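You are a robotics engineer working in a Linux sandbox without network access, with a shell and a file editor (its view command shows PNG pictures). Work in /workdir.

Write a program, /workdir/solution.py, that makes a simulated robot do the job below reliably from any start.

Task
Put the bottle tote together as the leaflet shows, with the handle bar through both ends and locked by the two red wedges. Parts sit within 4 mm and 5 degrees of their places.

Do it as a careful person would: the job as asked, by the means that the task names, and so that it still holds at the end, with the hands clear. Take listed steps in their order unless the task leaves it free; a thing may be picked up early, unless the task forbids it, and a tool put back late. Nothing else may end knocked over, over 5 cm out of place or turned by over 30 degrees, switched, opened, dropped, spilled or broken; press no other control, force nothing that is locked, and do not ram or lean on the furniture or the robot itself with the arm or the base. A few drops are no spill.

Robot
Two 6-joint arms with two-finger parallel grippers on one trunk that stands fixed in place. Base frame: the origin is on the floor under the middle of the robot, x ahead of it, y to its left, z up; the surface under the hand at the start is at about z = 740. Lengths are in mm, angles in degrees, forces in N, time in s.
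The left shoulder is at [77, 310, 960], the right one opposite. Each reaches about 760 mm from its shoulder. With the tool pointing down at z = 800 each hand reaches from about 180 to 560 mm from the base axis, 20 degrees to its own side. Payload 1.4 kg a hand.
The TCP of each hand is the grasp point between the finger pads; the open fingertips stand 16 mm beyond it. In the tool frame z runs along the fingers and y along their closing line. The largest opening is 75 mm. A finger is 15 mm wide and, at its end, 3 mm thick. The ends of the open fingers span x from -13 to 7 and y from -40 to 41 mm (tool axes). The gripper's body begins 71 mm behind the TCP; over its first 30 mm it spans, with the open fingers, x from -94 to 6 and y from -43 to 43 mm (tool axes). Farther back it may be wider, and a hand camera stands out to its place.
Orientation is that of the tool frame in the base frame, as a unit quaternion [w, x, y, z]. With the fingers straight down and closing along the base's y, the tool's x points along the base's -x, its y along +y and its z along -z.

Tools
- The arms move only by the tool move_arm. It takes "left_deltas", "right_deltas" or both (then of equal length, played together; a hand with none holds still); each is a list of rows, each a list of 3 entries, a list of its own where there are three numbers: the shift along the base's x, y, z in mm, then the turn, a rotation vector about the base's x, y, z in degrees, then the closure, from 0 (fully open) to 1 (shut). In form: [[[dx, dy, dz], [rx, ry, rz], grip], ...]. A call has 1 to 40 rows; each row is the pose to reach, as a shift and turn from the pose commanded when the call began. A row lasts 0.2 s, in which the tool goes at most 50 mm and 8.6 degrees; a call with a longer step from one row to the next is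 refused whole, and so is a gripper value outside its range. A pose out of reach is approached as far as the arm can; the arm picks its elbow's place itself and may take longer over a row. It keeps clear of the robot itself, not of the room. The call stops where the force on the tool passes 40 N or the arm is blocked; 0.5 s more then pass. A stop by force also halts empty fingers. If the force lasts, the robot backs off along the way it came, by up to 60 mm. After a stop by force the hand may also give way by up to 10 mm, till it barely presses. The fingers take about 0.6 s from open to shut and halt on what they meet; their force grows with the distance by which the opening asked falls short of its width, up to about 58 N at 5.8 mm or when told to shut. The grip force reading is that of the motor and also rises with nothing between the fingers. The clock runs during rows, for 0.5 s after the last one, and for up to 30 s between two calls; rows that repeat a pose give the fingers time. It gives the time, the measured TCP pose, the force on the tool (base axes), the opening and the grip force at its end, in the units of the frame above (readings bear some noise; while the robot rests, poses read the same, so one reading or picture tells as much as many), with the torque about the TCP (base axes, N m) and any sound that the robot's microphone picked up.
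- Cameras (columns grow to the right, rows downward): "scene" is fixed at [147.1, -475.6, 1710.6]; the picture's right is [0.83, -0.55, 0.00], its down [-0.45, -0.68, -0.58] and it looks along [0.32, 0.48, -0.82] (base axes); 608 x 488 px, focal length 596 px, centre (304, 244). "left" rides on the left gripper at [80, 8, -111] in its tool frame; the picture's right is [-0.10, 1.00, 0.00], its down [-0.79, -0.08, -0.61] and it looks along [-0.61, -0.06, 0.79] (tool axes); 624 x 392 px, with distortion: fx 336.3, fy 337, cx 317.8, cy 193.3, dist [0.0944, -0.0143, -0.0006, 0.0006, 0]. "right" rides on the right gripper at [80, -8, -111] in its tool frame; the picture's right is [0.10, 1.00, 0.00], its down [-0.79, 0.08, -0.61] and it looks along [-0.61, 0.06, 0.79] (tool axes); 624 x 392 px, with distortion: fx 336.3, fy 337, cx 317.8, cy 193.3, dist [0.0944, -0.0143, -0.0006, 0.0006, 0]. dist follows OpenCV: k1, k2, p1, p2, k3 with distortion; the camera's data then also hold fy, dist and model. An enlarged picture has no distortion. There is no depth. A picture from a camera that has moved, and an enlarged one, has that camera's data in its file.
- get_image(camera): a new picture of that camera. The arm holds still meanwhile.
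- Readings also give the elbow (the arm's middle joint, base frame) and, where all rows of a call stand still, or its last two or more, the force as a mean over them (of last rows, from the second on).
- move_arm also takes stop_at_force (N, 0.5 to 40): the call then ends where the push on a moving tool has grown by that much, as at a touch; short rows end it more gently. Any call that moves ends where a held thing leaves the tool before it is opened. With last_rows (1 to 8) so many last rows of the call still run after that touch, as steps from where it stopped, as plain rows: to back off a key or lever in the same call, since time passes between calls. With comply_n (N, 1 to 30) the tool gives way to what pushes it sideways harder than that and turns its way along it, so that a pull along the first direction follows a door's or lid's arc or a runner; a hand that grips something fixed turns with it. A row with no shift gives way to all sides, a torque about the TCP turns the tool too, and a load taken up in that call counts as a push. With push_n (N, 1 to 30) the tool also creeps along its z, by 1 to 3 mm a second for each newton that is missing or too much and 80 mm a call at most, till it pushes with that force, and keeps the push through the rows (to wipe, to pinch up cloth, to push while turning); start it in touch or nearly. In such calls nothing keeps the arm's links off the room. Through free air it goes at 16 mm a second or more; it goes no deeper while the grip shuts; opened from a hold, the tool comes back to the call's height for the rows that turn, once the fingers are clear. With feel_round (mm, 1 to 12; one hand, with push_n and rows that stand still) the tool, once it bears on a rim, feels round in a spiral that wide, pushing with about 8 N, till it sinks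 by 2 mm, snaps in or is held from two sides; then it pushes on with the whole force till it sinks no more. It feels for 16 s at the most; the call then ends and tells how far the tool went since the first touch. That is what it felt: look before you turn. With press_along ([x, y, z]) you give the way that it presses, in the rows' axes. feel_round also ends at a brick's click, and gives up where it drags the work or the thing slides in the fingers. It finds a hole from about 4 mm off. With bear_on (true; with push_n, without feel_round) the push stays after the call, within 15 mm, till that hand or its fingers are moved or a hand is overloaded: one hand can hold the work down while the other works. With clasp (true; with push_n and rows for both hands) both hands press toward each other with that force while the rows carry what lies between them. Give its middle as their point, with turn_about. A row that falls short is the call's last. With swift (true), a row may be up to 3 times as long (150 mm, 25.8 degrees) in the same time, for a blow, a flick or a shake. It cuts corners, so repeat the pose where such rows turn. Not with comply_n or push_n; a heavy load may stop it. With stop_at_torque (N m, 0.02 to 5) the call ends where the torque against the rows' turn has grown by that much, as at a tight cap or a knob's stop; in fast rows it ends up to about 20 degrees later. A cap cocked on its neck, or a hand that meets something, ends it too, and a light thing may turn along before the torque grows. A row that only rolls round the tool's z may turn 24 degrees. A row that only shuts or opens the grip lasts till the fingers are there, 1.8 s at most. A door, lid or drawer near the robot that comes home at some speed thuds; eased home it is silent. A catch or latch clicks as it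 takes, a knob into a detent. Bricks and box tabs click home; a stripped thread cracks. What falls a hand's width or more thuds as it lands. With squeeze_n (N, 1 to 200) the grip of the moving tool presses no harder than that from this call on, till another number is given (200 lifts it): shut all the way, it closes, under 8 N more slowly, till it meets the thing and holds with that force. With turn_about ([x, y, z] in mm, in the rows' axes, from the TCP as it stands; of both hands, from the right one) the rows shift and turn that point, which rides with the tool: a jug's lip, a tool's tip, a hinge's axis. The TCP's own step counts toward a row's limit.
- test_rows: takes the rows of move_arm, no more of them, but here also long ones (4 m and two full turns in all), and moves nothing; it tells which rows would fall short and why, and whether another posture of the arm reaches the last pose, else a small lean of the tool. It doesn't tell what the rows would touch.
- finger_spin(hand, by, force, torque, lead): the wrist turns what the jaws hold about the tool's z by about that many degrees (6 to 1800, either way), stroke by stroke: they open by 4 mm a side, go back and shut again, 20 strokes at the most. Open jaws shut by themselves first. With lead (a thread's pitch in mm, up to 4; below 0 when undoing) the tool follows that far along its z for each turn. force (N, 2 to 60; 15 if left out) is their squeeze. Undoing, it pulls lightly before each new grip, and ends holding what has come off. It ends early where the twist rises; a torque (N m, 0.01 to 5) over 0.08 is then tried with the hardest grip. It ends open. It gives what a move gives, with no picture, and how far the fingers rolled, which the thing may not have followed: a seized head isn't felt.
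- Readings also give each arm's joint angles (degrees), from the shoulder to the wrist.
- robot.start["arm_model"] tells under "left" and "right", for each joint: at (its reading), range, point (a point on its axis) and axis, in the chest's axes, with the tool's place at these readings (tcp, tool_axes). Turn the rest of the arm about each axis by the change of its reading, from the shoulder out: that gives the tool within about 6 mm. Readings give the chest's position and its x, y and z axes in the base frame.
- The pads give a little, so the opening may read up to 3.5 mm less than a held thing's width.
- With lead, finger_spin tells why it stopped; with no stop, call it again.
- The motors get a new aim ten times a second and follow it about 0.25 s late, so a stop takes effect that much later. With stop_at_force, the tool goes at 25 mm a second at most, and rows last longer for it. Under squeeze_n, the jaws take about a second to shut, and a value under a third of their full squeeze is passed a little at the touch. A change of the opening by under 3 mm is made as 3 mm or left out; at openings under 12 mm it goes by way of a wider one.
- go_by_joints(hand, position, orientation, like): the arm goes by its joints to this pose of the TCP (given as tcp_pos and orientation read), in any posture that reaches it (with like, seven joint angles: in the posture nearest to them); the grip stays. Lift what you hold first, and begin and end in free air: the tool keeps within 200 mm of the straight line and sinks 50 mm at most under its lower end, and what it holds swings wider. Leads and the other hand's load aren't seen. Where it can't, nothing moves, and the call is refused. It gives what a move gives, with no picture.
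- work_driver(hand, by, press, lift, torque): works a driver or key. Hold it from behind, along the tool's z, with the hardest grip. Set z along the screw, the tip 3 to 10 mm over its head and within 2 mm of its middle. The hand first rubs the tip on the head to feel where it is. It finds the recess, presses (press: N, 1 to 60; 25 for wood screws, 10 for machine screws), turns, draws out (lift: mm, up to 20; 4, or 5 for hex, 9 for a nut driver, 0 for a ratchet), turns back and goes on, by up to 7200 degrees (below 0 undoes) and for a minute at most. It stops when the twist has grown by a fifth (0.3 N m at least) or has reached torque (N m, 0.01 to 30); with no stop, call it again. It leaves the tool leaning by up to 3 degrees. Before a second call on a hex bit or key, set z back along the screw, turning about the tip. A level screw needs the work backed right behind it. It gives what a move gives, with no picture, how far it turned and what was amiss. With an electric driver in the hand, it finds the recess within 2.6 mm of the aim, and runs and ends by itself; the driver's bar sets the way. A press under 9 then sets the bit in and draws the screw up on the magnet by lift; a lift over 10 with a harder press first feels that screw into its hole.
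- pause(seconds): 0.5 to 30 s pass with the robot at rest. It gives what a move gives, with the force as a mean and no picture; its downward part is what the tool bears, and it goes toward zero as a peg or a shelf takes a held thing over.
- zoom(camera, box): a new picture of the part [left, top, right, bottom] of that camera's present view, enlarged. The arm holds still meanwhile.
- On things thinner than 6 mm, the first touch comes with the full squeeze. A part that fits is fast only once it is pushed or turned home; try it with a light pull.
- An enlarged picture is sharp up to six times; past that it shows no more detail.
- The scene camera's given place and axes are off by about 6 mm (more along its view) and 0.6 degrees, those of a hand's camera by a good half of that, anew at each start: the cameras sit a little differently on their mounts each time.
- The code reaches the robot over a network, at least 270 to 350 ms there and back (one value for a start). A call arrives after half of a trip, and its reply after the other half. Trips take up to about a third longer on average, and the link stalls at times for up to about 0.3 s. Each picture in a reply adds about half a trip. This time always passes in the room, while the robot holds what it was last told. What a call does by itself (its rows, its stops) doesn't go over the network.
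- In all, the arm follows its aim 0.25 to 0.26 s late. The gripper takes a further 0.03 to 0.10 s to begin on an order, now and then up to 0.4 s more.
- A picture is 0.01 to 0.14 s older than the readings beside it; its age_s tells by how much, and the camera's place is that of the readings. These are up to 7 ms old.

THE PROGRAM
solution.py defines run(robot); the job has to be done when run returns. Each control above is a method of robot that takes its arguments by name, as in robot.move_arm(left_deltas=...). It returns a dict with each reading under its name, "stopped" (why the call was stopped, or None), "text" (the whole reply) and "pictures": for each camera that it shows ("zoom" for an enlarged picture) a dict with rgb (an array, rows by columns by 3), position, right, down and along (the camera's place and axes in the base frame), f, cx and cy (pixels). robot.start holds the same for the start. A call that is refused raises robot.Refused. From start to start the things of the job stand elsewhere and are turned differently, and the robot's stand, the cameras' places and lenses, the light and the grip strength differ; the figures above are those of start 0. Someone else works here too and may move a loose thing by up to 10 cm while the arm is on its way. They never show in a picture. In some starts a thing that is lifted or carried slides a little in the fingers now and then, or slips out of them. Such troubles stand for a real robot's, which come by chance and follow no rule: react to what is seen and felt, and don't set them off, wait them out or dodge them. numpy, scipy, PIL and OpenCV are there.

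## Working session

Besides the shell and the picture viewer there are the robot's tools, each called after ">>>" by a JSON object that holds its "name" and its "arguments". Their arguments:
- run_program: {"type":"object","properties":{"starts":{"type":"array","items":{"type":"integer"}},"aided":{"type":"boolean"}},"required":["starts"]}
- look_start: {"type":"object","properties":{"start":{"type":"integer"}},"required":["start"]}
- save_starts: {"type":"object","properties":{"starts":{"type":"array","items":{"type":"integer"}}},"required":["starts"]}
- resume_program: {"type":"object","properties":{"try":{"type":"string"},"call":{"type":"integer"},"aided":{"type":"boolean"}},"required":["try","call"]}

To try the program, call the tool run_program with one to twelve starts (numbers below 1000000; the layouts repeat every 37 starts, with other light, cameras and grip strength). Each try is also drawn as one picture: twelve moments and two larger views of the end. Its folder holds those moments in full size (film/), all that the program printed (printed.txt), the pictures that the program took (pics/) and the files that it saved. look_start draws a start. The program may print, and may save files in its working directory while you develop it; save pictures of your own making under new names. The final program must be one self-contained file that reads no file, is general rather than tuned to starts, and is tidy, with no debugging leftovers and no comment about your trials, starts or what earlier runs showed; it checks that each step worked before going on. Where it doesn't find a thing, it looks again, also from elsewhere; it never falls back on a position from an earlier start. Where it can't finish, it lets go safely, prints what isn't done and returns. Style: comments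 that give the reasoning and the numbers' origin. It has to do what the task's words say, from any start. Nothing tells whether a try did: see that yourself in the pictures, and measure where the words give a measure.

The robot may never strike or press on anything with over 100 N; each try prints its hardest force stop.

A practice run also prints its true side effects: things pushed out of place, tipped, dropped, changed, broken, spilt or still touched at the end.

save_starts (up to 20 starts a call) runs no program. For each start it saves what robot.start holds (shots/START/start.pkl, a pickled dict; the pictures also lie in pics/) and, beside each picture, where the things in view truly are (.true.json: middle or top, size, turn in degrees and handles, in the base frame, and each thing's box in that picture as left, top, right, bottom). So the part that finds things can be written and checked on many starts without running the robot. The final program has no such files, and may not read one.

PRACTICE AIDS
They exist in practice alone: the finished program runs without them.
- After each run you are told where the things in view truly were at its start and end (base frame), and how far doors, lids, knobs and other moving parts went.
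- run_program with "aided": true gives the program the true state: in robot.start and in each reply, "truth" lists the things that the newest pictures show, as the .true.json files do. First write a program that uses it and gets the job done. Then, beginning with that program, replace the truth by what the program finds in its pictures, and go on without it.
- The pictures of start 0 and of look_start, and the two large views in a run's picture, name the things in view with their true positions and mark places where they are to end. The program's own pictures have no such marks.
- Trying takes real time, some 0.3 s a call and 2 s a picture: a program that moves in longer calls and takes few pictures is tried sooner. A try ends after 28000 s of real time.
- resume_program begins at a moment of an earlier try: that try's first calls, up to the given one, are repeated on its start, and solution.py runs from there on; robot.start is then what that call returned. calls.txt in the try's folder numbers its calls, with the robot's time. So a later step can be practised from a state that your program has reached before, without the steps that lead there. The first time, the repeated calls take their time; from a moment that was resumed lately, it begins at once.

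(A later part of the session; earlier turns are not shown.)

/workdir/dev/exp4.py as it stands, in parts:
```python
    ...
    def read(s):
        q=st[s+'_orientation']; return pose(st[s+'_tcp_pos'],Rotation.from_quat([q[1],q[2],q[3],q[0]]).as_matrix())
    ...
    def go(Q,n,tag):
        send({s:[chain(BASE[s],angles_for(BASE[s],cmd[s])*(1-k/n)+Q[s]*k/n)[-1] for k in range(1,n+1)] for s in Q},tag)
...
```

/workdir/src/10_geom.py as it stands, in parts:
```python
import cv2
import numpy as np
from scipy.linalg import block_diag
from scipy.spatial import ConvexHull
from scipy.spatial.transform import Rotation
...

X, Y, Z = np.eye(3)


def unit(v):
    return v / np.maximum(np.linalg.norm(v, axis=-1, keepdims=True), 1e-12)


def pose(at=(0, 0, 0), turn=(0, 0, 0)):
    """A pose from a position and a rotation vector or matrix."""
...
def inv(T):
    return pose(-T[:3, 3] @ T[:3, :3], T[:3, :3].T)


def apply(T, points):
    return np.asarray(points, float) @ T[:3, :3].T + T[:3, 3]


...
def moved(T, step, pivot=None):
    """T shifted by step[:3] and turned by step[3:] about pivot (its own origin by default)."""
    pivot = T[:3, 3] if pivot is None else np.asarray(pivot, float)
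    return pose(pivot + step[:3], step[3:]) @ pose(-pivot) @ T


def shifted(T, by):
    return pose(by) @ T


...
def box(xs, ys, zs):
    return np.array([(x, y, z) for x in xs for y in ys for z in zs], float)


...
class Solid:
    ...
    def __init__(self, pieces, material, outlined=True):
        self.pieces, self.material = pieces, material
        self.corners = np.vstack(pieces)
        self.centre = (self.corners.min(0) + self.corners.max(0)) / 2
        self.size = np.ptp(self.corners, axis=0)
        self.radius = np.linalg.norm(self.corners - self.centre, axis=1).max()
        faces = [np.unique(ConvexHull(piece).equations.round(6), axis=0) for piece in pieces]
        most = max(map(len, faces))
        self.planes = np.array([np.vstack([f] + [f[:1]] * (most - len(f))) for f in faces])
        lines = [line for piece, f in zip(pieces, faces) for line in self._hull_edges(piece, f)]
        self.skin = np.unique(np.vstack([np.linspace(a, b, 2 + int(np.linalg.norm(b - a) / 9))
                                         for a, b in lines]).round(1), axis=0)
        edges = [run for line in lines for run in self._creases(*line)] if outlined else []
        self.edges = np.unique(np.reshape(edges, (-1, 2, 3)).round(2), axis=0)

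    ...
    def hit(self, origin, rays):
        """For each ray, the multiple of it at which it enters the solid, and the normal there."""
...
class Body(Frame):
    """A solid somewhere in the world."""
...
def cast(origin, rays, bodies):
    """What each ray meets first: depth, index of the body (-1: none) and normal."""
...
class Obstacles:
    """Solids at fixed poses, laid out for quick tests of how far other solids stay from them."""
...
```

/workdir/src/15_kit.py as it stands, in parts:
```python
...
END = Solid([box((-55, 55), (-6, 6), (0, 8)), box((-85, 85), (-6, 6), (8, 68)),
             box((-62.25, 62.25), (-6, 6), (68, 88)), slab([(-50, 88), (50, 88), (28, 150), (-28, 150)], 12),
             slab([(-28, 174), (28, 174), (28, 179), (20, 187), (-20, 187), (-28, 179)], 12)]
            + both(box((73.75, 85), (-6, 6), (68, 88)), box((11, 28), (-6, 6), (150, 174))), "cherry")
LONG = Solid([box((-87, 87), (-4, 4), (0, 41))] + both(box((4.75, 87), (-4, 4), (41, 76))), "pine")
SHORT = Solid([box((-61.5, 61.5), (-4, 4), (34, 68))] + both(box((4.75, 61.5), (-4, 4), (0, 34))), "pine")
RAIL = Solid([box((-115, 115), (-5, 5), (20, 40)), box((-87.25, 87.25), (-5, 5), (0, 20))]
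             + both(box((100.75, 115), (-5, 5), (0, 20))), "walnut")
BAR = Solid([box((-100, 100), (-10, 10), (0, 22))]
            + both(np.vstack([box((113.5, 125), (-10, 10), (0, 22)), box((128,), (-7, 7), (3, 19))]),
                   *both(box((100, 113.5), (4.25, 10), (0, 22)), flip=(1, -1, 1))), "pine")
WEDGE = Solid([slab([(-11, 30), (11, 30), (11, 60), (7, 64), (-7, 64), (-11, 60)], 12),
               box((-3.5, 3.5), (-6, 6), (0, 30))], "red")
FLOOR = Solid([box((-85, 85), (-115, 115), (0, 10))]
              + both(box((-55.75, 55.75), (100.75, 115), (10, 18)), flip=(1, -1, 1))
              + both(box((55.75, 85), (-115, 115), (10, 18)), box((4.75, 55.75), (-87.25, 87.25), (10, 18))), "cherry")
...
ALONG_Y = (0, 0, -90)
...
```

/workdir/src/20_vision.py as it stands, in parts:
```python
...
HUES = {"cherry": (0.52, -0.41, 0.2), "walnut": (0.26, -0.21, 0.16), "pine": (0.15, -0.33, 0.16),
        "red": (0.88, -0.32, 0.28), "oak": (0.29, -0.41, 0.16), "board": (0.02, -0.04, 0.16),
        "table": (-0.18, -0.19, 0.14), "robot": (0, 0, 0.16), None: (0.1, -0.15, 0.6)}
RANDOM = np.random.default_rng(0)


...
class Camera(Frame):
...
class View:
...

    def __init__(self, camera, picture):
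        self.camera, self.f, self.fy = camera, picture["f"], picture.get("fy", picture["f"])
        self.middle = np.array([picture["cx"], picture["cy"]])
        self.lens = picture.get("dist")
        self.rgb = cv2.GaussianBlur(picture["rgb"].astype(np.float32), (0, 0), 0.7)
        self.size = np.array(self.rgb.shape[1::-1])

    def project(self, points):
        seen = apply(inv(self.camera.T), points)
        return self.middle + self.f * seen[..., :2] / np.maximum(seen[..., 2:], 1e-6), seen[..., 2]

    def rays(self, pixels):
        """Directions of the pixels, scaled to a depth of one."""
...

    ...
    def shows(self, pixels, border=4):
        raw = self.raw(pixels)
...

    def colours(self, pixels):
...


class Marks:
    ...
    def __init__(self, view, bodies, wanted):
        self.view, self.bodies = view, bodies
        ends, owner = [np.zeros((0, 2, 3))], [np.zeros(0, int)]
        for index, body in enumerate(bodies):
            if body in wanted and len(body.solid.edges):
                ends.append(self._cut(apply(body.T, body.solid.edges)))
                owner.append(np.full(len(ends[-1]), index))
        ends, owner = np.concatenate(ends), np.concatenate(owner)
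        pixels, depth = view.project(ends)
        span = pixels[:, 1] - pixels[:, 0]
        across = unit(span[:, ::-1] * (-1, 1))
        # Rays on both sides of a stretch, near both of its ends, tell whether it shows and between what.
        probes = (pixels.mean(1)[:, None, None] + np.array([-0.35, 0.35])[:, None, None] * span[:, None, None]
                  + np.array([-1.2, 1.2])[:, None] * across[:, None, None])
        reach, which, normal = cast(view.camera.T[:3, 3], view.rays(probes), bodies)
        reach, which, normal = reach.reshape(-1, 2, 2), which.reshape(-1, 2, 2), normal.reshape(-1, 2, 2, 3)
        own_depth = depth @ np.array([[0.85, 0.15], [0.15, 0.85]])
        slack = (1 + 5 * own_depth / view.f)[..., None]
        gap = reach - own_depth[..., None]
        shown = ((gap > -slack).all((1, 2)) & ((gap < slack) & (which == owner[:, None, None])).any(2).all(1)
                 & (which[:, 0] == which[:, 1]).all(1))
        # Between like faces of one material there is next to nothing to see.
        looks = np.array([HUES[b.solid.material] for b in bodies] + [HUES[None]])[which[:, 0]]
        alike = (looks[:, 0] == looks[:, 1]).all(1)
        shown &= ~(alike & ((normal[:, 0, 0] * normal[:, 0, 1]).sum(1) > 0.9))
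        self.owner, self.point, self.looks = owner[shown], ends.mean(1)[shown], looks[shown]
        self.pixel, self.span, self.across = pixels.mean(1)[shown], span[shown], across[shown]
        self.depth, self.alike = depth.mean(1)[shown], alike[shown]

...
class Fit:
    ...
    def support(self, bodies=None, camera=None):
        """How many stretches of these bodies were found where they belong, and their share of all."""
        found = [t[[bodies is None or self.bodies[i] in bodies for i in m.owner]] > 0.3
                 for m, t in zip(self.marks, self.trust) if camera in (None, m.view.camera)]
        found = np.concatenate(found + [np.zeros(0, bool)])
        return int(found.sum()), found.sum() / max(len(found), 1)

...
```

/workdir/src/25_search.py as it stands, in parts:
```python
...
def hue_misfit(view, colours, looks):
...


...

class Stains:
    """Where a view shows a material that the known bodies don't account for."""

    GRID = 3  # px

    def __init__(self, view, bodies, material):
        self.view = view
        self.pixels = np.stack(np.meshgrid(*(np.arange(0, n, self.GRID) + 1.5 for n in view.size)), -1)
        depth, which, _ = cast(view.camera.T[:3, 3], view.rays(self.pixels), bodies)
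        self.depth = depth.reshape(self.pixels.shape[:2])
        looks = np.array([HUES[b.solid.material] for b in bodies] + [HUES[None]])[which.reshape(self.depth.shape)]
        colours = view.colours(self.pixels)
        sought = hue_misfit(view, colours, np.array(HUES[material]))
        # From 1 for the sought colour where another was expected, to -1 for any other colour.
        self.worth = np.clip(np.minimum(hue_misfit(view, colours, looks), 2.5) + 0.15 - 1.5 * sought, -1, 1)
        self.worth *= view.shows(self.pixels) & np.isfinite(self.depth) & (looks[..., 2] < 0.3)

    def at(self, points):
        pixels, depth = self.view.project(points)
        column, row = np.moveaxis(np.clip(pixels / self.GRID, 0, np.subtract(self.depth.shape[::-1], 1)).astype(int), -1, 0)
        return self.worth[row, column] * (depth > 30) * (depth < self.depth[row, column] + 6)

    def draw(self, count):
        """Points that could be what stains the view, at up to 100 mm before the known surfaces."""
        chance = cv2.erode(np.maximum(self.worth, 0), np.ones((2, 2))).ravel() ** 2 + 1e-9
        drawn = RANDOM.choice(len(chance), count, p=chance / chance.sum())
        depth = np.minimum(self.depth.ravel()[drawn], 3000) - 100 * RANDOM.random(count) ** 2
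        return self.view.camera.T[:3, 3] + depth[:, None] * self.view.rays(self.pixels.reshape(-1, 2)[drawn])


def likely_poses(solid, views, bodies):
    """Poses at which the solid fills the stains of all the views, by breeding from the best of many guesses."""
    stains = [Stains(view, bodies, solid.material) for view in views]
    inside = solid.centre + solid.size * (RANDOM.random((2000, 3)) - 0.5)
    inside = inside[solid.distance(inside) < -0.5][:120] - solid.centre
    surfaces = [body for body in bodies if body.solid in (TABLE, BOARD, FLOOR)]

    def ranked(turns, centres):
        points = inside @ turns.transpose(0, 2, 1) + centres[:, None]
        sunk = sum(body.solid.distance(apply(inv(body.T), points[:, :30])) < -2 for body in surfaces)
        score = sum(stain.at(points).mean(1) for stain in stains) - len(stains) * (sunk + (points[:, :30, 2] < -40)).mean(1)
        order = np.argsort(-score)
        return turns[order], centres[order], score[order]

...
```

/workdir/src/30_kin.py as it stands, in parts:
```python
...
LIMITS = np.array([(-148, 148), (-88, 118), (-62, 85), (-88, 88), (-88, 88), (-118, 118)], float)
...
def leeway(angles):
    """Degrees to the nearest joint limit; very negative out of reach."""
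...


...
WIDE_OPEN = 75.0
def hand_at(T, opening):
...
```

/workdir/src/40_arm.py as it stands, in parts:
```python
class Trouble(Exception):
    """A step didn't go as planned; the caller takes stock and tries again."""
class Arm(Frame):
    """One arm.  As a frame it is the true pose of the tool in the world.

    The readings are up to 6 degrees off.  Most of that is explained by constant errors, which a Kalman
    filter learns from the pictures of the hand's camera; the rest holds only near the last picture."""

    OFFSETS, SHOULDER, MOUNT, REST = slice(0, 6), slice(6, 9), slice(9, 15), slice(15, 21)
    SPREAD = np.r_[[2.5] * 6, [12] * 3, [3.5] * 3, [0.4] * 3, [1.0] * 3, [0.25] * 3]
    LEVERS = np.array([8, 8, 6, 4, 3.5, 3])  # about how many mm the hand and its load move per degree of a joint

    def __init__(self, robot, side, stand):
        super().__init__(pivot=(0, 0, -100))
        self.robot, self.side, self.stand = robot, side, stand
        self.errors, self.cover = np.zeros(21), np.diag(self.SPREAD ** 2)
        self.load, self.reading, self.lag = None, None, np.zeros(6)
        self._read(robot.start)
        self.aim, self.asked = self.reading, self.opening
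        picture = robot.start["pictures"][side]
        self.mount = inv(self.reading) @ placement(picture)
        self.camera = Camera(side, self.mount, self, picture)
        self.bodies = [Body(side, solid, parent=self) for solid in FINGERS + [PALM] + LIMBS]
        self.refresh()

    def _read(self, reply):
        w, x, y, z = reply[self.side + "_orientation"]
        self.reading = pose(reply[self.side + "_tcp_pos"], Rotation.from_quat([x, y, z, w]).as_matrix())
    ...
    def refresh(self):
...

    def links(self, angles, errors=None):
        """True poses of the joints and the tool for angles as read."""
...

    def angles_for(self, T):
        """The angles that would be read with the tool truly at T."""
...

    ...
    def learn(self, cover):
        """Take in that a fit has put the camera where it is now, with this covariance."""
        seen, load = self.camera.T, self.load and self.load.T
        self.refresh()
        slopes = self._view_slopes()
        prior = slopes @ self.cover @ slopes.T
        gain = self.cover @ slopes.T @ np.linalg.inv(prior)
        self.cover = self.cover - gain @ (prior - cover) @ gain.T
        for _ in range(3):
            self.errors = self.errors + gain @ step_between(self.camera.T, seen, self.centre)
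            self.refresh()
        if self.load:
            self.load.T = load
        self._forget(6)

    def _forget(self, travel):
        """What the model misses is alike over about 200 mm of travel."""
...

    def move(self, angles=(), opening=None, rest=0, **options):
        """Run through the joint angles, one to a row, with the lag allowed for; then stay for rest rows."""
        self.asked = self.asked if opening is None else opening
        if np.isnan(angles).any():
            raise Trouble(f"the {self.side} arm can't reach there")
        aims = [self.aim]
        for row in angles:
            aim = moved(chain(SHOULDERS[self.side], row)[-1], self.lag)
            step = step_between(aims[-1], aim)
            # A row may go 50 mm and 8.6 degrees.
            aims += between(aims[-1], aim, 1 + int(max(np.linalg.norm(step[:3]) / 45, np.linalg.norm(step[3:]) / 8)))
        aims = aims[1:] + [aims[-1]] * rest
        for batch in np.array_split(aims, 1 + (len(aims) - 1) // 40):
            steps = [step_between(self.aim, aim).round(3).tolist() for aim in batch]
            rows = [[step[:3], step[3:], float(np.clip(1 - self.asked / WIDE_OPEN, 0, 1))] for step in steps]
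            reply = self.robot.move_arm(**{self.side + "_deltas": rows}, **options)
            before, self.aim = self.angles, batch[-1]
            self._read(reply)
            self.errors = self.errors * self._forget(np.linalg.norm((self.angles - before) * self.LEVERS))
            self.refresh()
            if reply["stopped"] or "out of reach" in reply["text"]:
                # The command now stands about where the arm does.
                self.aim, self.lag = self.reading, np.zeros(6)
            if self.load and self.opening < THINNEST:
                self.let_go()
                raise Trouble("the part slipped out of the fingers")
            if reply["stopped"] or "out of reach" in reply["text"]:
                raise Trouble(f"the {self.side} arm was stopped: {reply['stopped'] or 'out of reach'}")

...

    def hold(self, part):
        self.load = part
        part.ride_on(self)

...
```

```bash
cd /workdir && python3 - <<'E'
p='src/40_arm.py'; s=open(p).read()
s=s.replace("SPREAD = np.r_[[2.5] * 6, [12] * 3,","SPREAD = np.r_[0.8, 0.6, 1, 3, 1.5, 3, 12, 6, 6,")
s=s.replace('''    def hold(self, part):''','''    @contextmanager
    def imagined_at(self, angles):
        real, self.angles = self.angles, angles
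        self.refresh()
        yield
        self.angles = real
        self.refresh()

    def hold(self, part):''')
s=s.replace('''        self.refresh()

    def _read''','''        self.refresh()
        self.sighted = False  # whether its camera has been placed by a picture since the last long move

    def _read''')
s=s.replace('''            self.errors = self.errors * self._forget(np.linalg.norm((self.angles - before) * self.LEVERS))
''','''            travel = np.linalg.norm((self.angles - before) * self.LEVERS)
            self.errors = self.errors * self._forget(travel)
            self.sighted &= travel < 1
''')
s=s.replace('''        self._forget(6)
''','''        self._forget(6)
        self.sighted = True
''')
open(p,'w').write(s)
p='src/10_geom.py'; s=open(p).read()
s=s.replace('''import cv2
import numpy as np
from scipy.linalg import block_diag
''','''import copy
from contextlib import contextmanager

import cv2
import numpy as np
from scipy.linalg import block_diag
from scipy.sparse.csgraph import dijkstra
''')
s=s.replace('''X, Y, Z = np.eye(3)
''','''X, Y, Z = np.eye(3)
RANDOM = np.random.default_rng(0)
''')
s=s.replace('''        edges = [run for line''','''        filling = self.centre + self.size * (RANDOM.random((3000, 3)) - 0.5)
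        self.filling = filling[self.distance(filling) < -0.5]
        edges = [run for line''')
open(p,'w').write(s)
p='src/20_vision.py'; s=open(p).read()
s=s.replace("RANDOM = np.random.default_rng(0)\n","")
s=s.replace('''    def __init__(self, camera, picture):
        self.camera, self.f,''','''    def __init__(self, camera, picture, screens=()):
        self.screens = list(screens)  # the robot's own bodies, which may be in the way
        self.camera, self.f,''')
s=s.replace('''    def project(self, points):''','''    def frozen(self):
        """A copy that stays true when the robot moves on."""
        view = copy.copy(self)
        view.camera = Camera(self.camera.name, self.camera.T)
        view.camera.tint = self.camera.tint
        view.screens = [Body(body.name, body.solid, body.T) for body in self.screens]
        return view

    def project(self, points):''')
s=s.replace('''        self.view, self.bodies = view, bodies
''','''        self.view, self.bodies = view, bodies + view.screens
        bodies = self.bodies
''')
s=s.replace("[bodies is None or self.bodies[i] in bodies for i in m.owner]","[bodies is None or m.bodies[i] in bodies for i in m.owner]")
open(p,'w').write(s)
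p='src/25_search.py'; s=open(p).read()
s=s.replace('''        self.view = view
        self.pixels''','''        self.view, bodies = view, bodies + view.screens
        self.pixels''')
s=s.replace('''    inside = solid.centre + solid.size * (RANDOM.random((2000, 3)) - 0.5)
    inside = inside[solid.distance(inside) < -0.5][:120] - solid.centre
''','''    inside = solid.filling[:120] - solid.centre
''')
s=s.replace('''class Stains:''','''def colour_share(body, views, bodies):
    """Of the places where the views should show the body, how many there are and what share has its colour."""
    matches = [np.zeros(0, bool)]
    for view in views:
        pixels, depth = view.project(apply(body.T, body.solid.filling[:150]))
        pixels = pixels[view.shows(pixels) & (depth > 30)]
        if len(pixels):
            pixels = pixels[cast(view.camera.T[:3, 3], view.rays(pixels), bodies + view.screens)[1] == bodies.index(body)]
        if len(pixels):
            matches.append(hue_misfit(view, view.colours(pixels), np.array(HUES[body.solid.material])) < 1)
    matches = np.concatenate(matches)
    return len(matches), matches.sum() / max(len(matches), 1)


class Stains:''')
open(p,'w').write(s)
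E
cat > src/45_jobs.py <<'E'
# ---------------------------------------------------------------------------
# The leaflet: where each part goes and by which way it gets there.
# ---------------------------------------------------------------------------

class Way:
    """A part's last stretch to its seat, by the distance that is left.

    gates: distances at which a joint begins.  swerve: (distance, step) pairs that take the part aside on the
    way.  stop: the distance at which it is let go."""

    def __init__(self, seat, start, gates, heading=-Z, swerve=((0, np.zeros(6)),), pivot=(0, 0, 0), stop=0, cost=0):
        self.seat, self.start, self.gates, self.heading = seat, start, gates, heading
        self.swerve, self.pivot, self.stop, self.cost = swerve, apply(seat, pivot), stop, cost

    def at(self, left):
        knots, steps = zip(*self.swerve)
        step = np.array([np.interp(left, knots, column) for column in np.transpose(steps)])
        return shifted(moved(self.seat, step, self.pivot), -self.heading * left)

    def stations(self, start, end, spacing):
        """Distances from start to end, both included, that miss no bend of the way."""
        even = np.linspace(start, end, 2 + int(abs(start - end) / spacing))
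        knots = [knot for knot, _ in self.swerve if min(start, end) < knot < max(start, end)]
        return sorted([*even, *knots], reverse=bool(start > end))


class Job:
    """One part of the leaflet.  joints: (the mate's solid, a point of the joint, the axes in which it binds)."""

    def __init__(self, name, solid, seat, ways, joints):
        self.name, self.solid, self.joints = name, solid, joints
        # Every part is the same when turned half round about its upright.
        self.seats = [seat, seat @ pose(turn=180 * Z)]
        self.ways = [way for seat in self.seats for way in ways(seat)]
        self.part = None


def end_job(side):
    # The tenon is 8 mm deep.
    return Job("end", END, pose((0, 94 * side, 10)), lambda seat: [Way(seat, 32, [8])],
               [(FLOOR, (x, 94 * side, 18), (X, Y)) for x in (-55, 55)])


def long_divider_job():
    # Between the ends it has 1 mm to spare, so it comes down askew and is squared just above its groove.
    return Job("long divider", LONG, pose((0, 0, 10), ALONG_Y),
               lambda seat: [Way(seat, 60, [8], swerve=[(14, np.zeros(6)), (20, np.r_[0, 0, 0, yaw * Z])])
                             for yaw in (-32, 32)],
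               [joint for y in (-88, 88) for joint in ((FLOOR, (0, y, 18), (X,)), (END, (0, y, 50), (Y,)))])


def short_divider_job():
    # Its notch meets the long divider's top edge first, and the long divider's notch 34 mm further down.
    return Job("short divider", SHORT, pose((0, 0, 18)), lambda seat: [Way(seat, 88, [68, 34])],
               [(LONG, (0, 0, 75), (X, Y))])


def rail_job(side):
    # Its notches meet the ends 40 mm above the seat, the ends' notches 20 mm above it.  Where the arm is too
    # short to hold it upright it may lean as much as the 1.5 mm of play allow at the depth where it is let go.
    def ways(seat):
        return [Way(seat, 60, [40, 20], swerve=[(0, np.r_[0, 0, 0, -lean * Y])], pivot=(0, 0, 30), stop=stop, cost=cost)
                for lean, stop, cost in ((0, 0, 0), (2.5, 0, 1), (5, 9, 3), (8, 12, 6))]

    return Job("rail", RAIL, pose((68 * side, 0, 58), ALONG_Y), ways,
               [(END, (68 * side, y, 92), (X, Y)) for y in (-94, 94)])


def bar_job():
    # Its nose meets the first window 228 mm before the seat and the second 40 mm before it.  It is carried
    # 0.7 mm above the sills: higher up it would lift the ends.
    return Job("handle bar", BAR, pose((0, 0, 160), ALONG_Y),
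               lambda seat: [Way(seat, 250, [226, 38], side * Y, [(0, np.r_[0.7 * Z, 0, 0, 0])]) for side in (1, -1)],
               [(END, (0, y, 171), (X, Y)) for y in (-94, 94)])


def wedge_job(side):
    # It keeps 4 mm off the end till its tongue is below the end's top.
    return Job("wedge", WEDGE, pose((0, 106.75 * side, 152)),
               lambda seat: [Way(seat, 62, [30], swerve=[(36, np.zeros(6)), (42, np.r_[4 * side * Y, 0, 0, 0])])],
               [(BAR, (0, 106.75 * side, 182), (X, Y))])


def leaflet():
    """The steps in the leaflet's order; of a pair, the one that is harder to get at comes first."""
    return [end_job(-1), end_job(1), long_divider_job(), short_divider_job(), rail_job(1), rail_job(-1),
            bar_job(), wedge_job(-1), wedge_job(1)]


E
cat > src/50_plan.py <<'E'
# ---------------------------------------------------------------------------
# Planning.  Costs are rough marks for risk: a few for a cramped, stretched or
# lopsided grasp, five for passing the part to the other hand.
# ---------------------------------------------------------------------------

BACK = 55           # mm along the fingers that take them clear of any grasp
HANDOVER_COST = 5


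def backed(T, by=BACK):
    return T @ pose(-by * Z)


class Grasps:
    """Tool poses in a part's frame at which the pads lie flat on it, with their widths and costs."""

    # Points in the tool's x-z plane: the pad, the finger behind it, and what has to stay off the part.
    PAD = [(x, z) for z, back in ((14, -3), (10, -5), (5, -8), (0, -11), (-5, -15)) for x in (back, 5)]
    SHANK = [(-25, -14), (-10, -14), (6, -14)]
    HAND = [(7, -25), (-15, -25), (-38, -25), (-55, -38), (-75, -48), (-98, -50), (40, -106), (68, -93), (108, -93)]

    def __init__(self, poses, widths, costs):
        self.poses, self.widths, self.costs = poses, widths, costs

    @classmethod
    def of(cls, solid):
        return cls(*(np.concatenate(column) for column in zip(*(cls._across(solid, axis) for axis in range(3)))))

    @classmethod
    def _across(cls, solid, axis):
        u, v = (axis + 1) % 3, (axis + 2) % 3
        U, V, N = np.eye(3)[[u, v, axis]]
        low, size = solid.corners.min(0), solid.size
        # Maps of where the two fingers would meet the part, by rays from so far away that they are parallel.
        cells = np.mgrid[-0.5:size[u] + 1, -0.5:size[v] + 1]
        flat = (cells[0] + low[u])[..., None] * U + (cells[1] + low[v])[..., None] * V
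        faces = []
        for side in (1, -1):
            origin = solid.centre + side * 1e7 * N
            faces.append((1 - solid.hit(origin, flat.reshape(-1, 3) - origin)[0]).reshape(cells[0].shape) * side * origin[axis])
        counts = [2 * int(size[k] / np.clip(size[k] / 14, 2, 8) / 2) + 1 for k in (u, v)]
        sites = box(np.linspace(1.5, size[u] - 1.5, counts[0]), np.linspace(1.5, size[v] - 1.5, counts[1]), (0,))[:, :2]
        found = []
        for angle in np.radians(np.arange(0, 360, 10)):
            for flip in (1, -1):
                z = np.cos(angle) * U + np.sin(angle) * V
                R = np.c_[np.cross(flip * N, z), flip * N, z]
                tcp = sites - 9 * z[[u, v]]
                points = tcp[:, None] + np.array(cls.PAD + cls.SHANK + cls.HAND) @ R[[u, v]][:, [0, 2]].T
                cell = np.clip(np.floor(points).astype(int) + 1, 0, np.subtract(cells[0].shape, 1))
                heights = np.array([face[cell[..., 0], cell[..., 1]] for face in faces])
                pads, rest = len(cls.PAD), len(cls.PAD + cls.SHANK)
                outer = heights[..., :rest].max(2)
                touch = (heights[..., :pads] > outer[..., None] - 0.5).all(0).mean(1)
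                good = (touch >= 0.4) & (outer.sum(0) < 70) & np.isinf(heights[0, :, rest:]).all(1)
                poses = np.tile(pose(turn=R), (good.sum(), 1, 1))
                poses[:, (u, v), 3] = tcp[good] + low[[u, v]]
                poses[:, axis, 3] = (outer[0, good] - outer[1, good]) / 2
                found.append((poses, outer.sum(0)[good], 5 * (1 - touch[good]) ** 2))
        return [np.concatenate(column) for column in zip(*found)]

    def near(self, index, mm, degrees):
        other = self.poses[index]
        return ((np.linalg.norm(self.poses[:, :3, 3] - other[:3, 3], axis=1) < mm)
                & ((self.poses[:, :3, :3] * other[:3, :3]).sum((1, 2)) > 1 + 2 * np.cos(np.radians(degrees))))


def posture_cost(arm, T, least=3):
    """Marks for coming close to a joint's limit; endless with less than so many degrees to spare."""
    spare = leeway(arm.angles_for(T))
    return np.where(spare >= least, 7 / np.maximum(spare, 3), np.inf)


def lopsidedness(solid, T, grasps):
    """Marks for how far the part's weight hangs to the side of the pads."""
    lever = (solid.filling.mean(0) - grasps[..., :3, 3]) @ np.swapaxes(T[..., :3, :3], -1, -2)
    return np.linalg.norm(lever[..., :2], axis=-1) / 45 + np.linalg.norm(lever, axis=-1) / 150


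class Action:
    """Taking a part up or, run backwards, putting it in.  The hand is open at path[0] and shut along the rest."""

    def __init__(self, part, path, obstacles, rooms, cost, way=None):
        self.part, self.path, self.rooms, self.cost, self.way = part, path, rooms, cost, way
        self.with_part, self.without_part = obstacles

    def guess(self, arm, grasps, least):
        """Costs as far as they can be told without testing for collisions."""
        cost = self.cost + lopsidedness(self.part.solid, self.path[0], grasps.poses)
        posture = np.zeros(len(cost))
        for T, by in ((self.path[0], 0), (self.path[-1], 0), (self.path[0], BACK)):
            still = np.isfinite(posture)
            posture[still] = np.maximum(posture[still], posture_cost(arm, backed(T @ grasps.poses[still], by), least))
        return cost + posture

    def test(self, arm, grasp, width, least):
        """The cost of being cramped, and the opening that is the least so."""
        def gap(obstacles, poses, opening, gap):
            for T in poses:
                angles = arm.angles_for(T)
                gap = obstacles.gap(arm.shape(angles, opening), gap) if leeway(angles) > 0 else -9
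                if gap < least:
                    break
            return gap

        poses = [backed(self.path[0] @ grasp, by) for by in (0, BACK / 3, 2 * BACK / 3, BACK)]
        openings = [min(width + room, WIDE_OPEN) for room in self.rooms]
        room, opening = max((gap(self.with_part, poses, opening, 10), opening) for opening in openings)
        if room >= least:
            room = gap(self.without_part, [T @ grasp for T in self.path[1:]], width, room)
        return (8 / max(room, 1) if room >= least else np.inf), opening


class Options:
    """The grasps with which an arm can do one of some actions.  The slow tests are made only when asked for."""

    def __init__(self, arm, grasps, actions, strict=True):
        self.arm, self.grasps, self.actions, self.strict = arm, grasps, actions, strict
        self.guesses = np.array([action.guess(arm, grasps, 3 if strict else 0.5) for action in actions])
        self.guess, self.known = self.guesses.min(0), {}

    def best(self, index):
        """Cost, action and opening for a grasp."""
        if index not in self.known:
            best = (np.inf, None, None)
            for k in np.argsort(self.guesses[:, index]):
                if self.guesses[k, index] + 0.8 < best[0]:
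                    extra, opening = self.actions[k].test(self.arm, self.grasps.poses[index], self.grasps.widths[index],
                                                          1 if self.strict else -1)
                    if self.guesses[k, index] + extra < best[0]:
                        best = (self.guesses[k, index] + extra, self.actions[k], opening)
            self.known[index] = best
        return self.known[index]

    def grip(self, index):
        cost, action, opening = self.best(index)
        return Grip(self.arm, self.grasps.poses[index], self.grasps.widths[index],
                    cost + self.grasps.costs[index], action, opening)

    def shortlist(self, count=12):
        """Cheap grips that differ from one another."""
        guess, grips = self.guess + self.grasps.costs, []
        for _ in range(400):
            index = guess.argmin()
            if np.isinf(guess[index]) or len(grips) == count:
                break
            works = np.isfinite(self.best(index)[0])
            guess[self.grasps.near(index, *((28, 35) if works else (7, 12)))] = np.inf
            grips += [self.grip(index)] * bool(works)
        return grips


class Grip:
    """An arm with a grasp, and what it does with it, if anything besides passing the part on."""

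    def __init__(self, arm, grasp, width, cost=0, action=None, opening=None):
        self.arm, self.grasp, self.width, self.cost, self.action = arm, grasp, width, cost, action
        self.opening = min(width + 20, WIDE_OPEN) if opening is None else opening


def one_hand_plan(taking, putting, limit):
    """The cheapest grasp that serves for both, as its cost and its first grip."""
    guess, best = taking.guess + putting.guess + taking.grasps.costs, (limit, None)
    for _ in range(900):
        index = guess.argmin()
        if guess[index] + 1.6 >= best[0]:  # 1.6: what the two tests add at the least
            break
        cost = putting.best(index)[0]
        if np.isfinite(cost):
            cost += taking.grip(index).cost
        guess[taking.grasps.near(index, 1 if np.isfinite(cost) else 4, 5)] = np.inf
        if cost < best[0]:
            best = (cost, taking.grip(index))
    return best


MEETING_TURNS = Rotation.random(500, random_state=1).as_matrix()


def meeting(solid, giver, taker, obstacles):
    """The cost and the part's pose for passing it on in front of the robot."""
    def sweep(grip):
        return [hand_at(backed(grip.grasp, by), grip.opening) for by in (0, BACK / 2, BACK)]

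    held, taken = sweep(giver), sweep(taker)
    if min(Obstacles(held[0]).gap(sum(taken, []), 20), Obstacles(taken[0]).gap(sum(held, []), 20)) < 15:
        return np.inf, None
    # Clear of the trunk's platform, and no higher than the hands can point down.
    places = box((290, 350, 410), (-120, -40, 40, 120), (900, 970, 1040))
    poses = np.tile(np.eye(4), (len(places), len(MEETING_TURNS), 1, 1))
    poses[..., :3, :3], poses[..., :3, 3] = MEETING_TURNS, places[:, None]
    poses = giver.arm.stand @ poses.reshape(-1, 4, 4) @ pose(-solid.centre)
    cost = np.zeros(len(poses))
    for grip, by in ((giver, 0), (taker, 0), (giver, BACK), (taker, BACK)):
        cost += (posture_cost(grip.arm, backed(poses @ grip.grasp, by), 6) + lopsidedness(solid, poses, grip.grasp) / 2) / 2
        poses, cost = poses[np.isfinite(cost)], cost[np.isfinite(cost)]
    for index in np.argsort(cost)[:40]:
        T = poses[index]
        shapes = [sum((grip.arm.shape(grip.arm.angles_for(backed(T @ grip.grasp, by)), grip.opening) for by in (0, BACK)), [])
                  for grip in (giver, taker)]
        if obstacles.gap(shapes[0] + shapes[1] + [(solid, T)], 30) >= 30 and Obstacles(shapes[0]).gap(shapes[1], 20) >= 15:
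            return cost[index], T
    return np.inf, None


def relay_plan(solid, firsts, lasts, spares, obstacles, limit):
    """The cheapest chain of grips with one or two handovers: its cost, first two grips and their meeting."""
    chains = [(a, b) for a in firsts for b in lasts if a.arm is not b.arm]
    chains += [(a, b, c) for a in firsts for c in lasts for b in spares if a.arm is c.arm is not b.arm]
    meetings, best = {}, (limit, None)
    for least, _, grips in sorted((sum(grip.cost for grip in grips) + HANDOVER_COST * (len(grips) - 1), k, grips)
                                  for k, grips in enumerate(chains)):
        if least + 1 >= best[0] or len(meetings) > 400:
            break
        for pair in zip(grips, grips[1:]):
            if pair not in meetings:
                meetings[pair] = meeting(solid, *pair, obstacles)
            least += meetings[pair][0]
            if least >= best[0]:
                break
        else:
            best = (least, (*grips[:2], meetings[grips[:2]][1]))
    return best


class Route:
    """A way through the air for an arm and its load: a roadmap in joint space whose edges are tested on demand."""

    MARGIN = 18  # mm; less only near the ends, where the hand may be in a tight spot

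    def __init__(self, arm, goal, opening, obstacles, margin=MARGIN):
        self.arm, self.opening, self.obstacles, self.margin = arm, opening, obstacles, margin
        self.ends = np.array([arm.angles, goal])
        self.end_gaps = np.array([self.gap(angles) for angles in self.ends])

    def gap(self, angles):
        shape = self.arm.shape(angles, self.opening)
        gap = 60
        if self.arm.load:
            load = (self.arm.load.solid, shape[2][1] @ self.arm.load.local)
            upper_arm, T = shape[3]
            gap = min(gap, upper_arm.distance(apply(inv(T) @ load[1], load[0].skin)).min())
            shape.append(load)
        return self.obstacles.gap(shape, gap)

    def length(self, a, b):
        return np.linalg.norm((a - b) * Arm.LEVERS, axis=-1)

    def spare(self, angles):
        return self.gap(angles) - min(self.margin, (self.end_gaps - 1.5 + 0.12 * self.length(self.ends, angles)).min())

    def clear(self, a, b):
        length, done = self.length(a, b), 0
        if length > 60 and self.spare((a + b) / 2) < 0:
            return False
        while done < length:
            spare = self.spare(a + (b - a) * done / length)
            if spare < 0:
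                return False
            done += 0.8 * spare + 7
        return True

    def corners(self):
        if self.clear(*self.ends):
            return self.ends
        for count in (40, 120):
            tools = np.array([self.arm.links(angles)[-1] for angles in self.ends])[RANDOM.integers(2, size=count)]
            # Ways out of the two ends, mostly upwards or backwards, and places anywhere between them.
            out = unit(RANDOM.random((count, 1)) * Z - RANDOM.random((count, 1)) ** 2 * tools[:, :3, 2]
                       + RANDOM.normal(size=(count, 3)) * RANDOM.random((count, 1)) ** 2)
            tools[:, :3, 3] += out * RANDOM.uniform(20, 220, (count, 1))
            nodes = np.nan_to_num(self.arm.angles_for(tools), nan=-62)
            middles = (self.ends[0] + RANDOM.random((count, 1)) * (self.ends[1] - self.ends[0])
                       + RANDOM.normal(size=(count, 6)) * (12, 14, 12, 20, 15, 20) - (0, 14, 0, 0, 0, 0))
            nodes = np.clip(np.vstack([nodes, middles]), LIMITS[:, 0] + 2, LIMITS[:, 1] - 2)
            nodes = np.vstack([self.ends] + [node for node in nodes if self.spare(node) > 0])
            lengths = self.length(nodes[:, None], nodes) + 25  # 25: what a corner is worth
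            lengths[0, 1] = lengths[1, 0] = np.inf
            tested = set()
            for _ in range(12 * count):
                total, previous = dijkstra(lengths, indices=0, return_predecessors=True)
                if np.isinf(total[1]):
                    break
                path = [1]
                while path[-1]:
                    path.append(previous[path[-1]])
                for edge in map(frozenset, zip(path, path[1:])):
                    i, j = edge
                    if edge not in tested and not self.clear(nodes[i], nodes[j]):
                        lengths[i, j] = lengths[j, i] = np.inf
                        break
                    tested.add(edge)
                else:
                    return nodes[path[::-1]]
        raise Trouble(f"no free way for the {self.arm.side} arm")

    def rows(self):
        """Slow near obstacles and corners, since the soft joints stray from a fast path."""
        rows, corners = [], self.corners()
        for a, b in zip(corners, corners[1:]):
            length, done = self.length(a, b), 0
            while done < length:
                room = self.gap(a + (b - a) * done / length)
                done = min(length, done + np.clip(min(0.9 * room, 12 + 0.6 * min(done, length - done)), 7, 42))
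                rows.append(a + (b - a) * done / length)
        return rows


def _sight_turns():
    """Tool orientations, by direction of sight and spin about it, that show a thing above the fingertips."""
    directions = Rotation.from_euler("ZY", [(round_, 90 + down) for round_ in range(0, 360, 20)
                                            for down in (12, 25, 40, 55, 72)], degrees=True).as_matrix()
    # The fingertips begin 30 degrees off the tool's z, and the picture 8 degrees off it.
    spins = Rotation.from_euler("ZY", [(spin, 22) for spin in range(0, 360, 30)], degrees=True).as_matrix()
    return directions[:, None] @ spins, directions[:, :, 2]


SIGHT_TURNS, SIGHT_LINES = _sight_turns()


def vantages(arm, focus, distances, steepest=0):
    """Joint angles from which the hand's camera looks at the focus, one for each direction and distance."""
    found = []
    for distance in distances:
        poses = np.tile(np.eye(4), (*SIGHT_TURNS.shape[:2], 1, 1))
        poses[..., :3, :3] = SIGHT_TURNS
        poses[..., :3, 3] = focus - distance * SIGHT_LINES[:, None] - SIGHT_TURNS @ arm.mount[:3, 3]
        angles = arm.angles_for(poses[-SIGHT_LINES[:, 2] >= steepest])
        spare = np.minimum(leeway(angles), 12) + RANDOM.random(angles.shape[:2])
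        found += [row[k] for row, k, best in zip(angles, spare.argmax(1), spare.max(1)) if best > 5]
    return [found[k] for k in RANDOM.permutation(len(found))]


E
```

```text
(no output)
```

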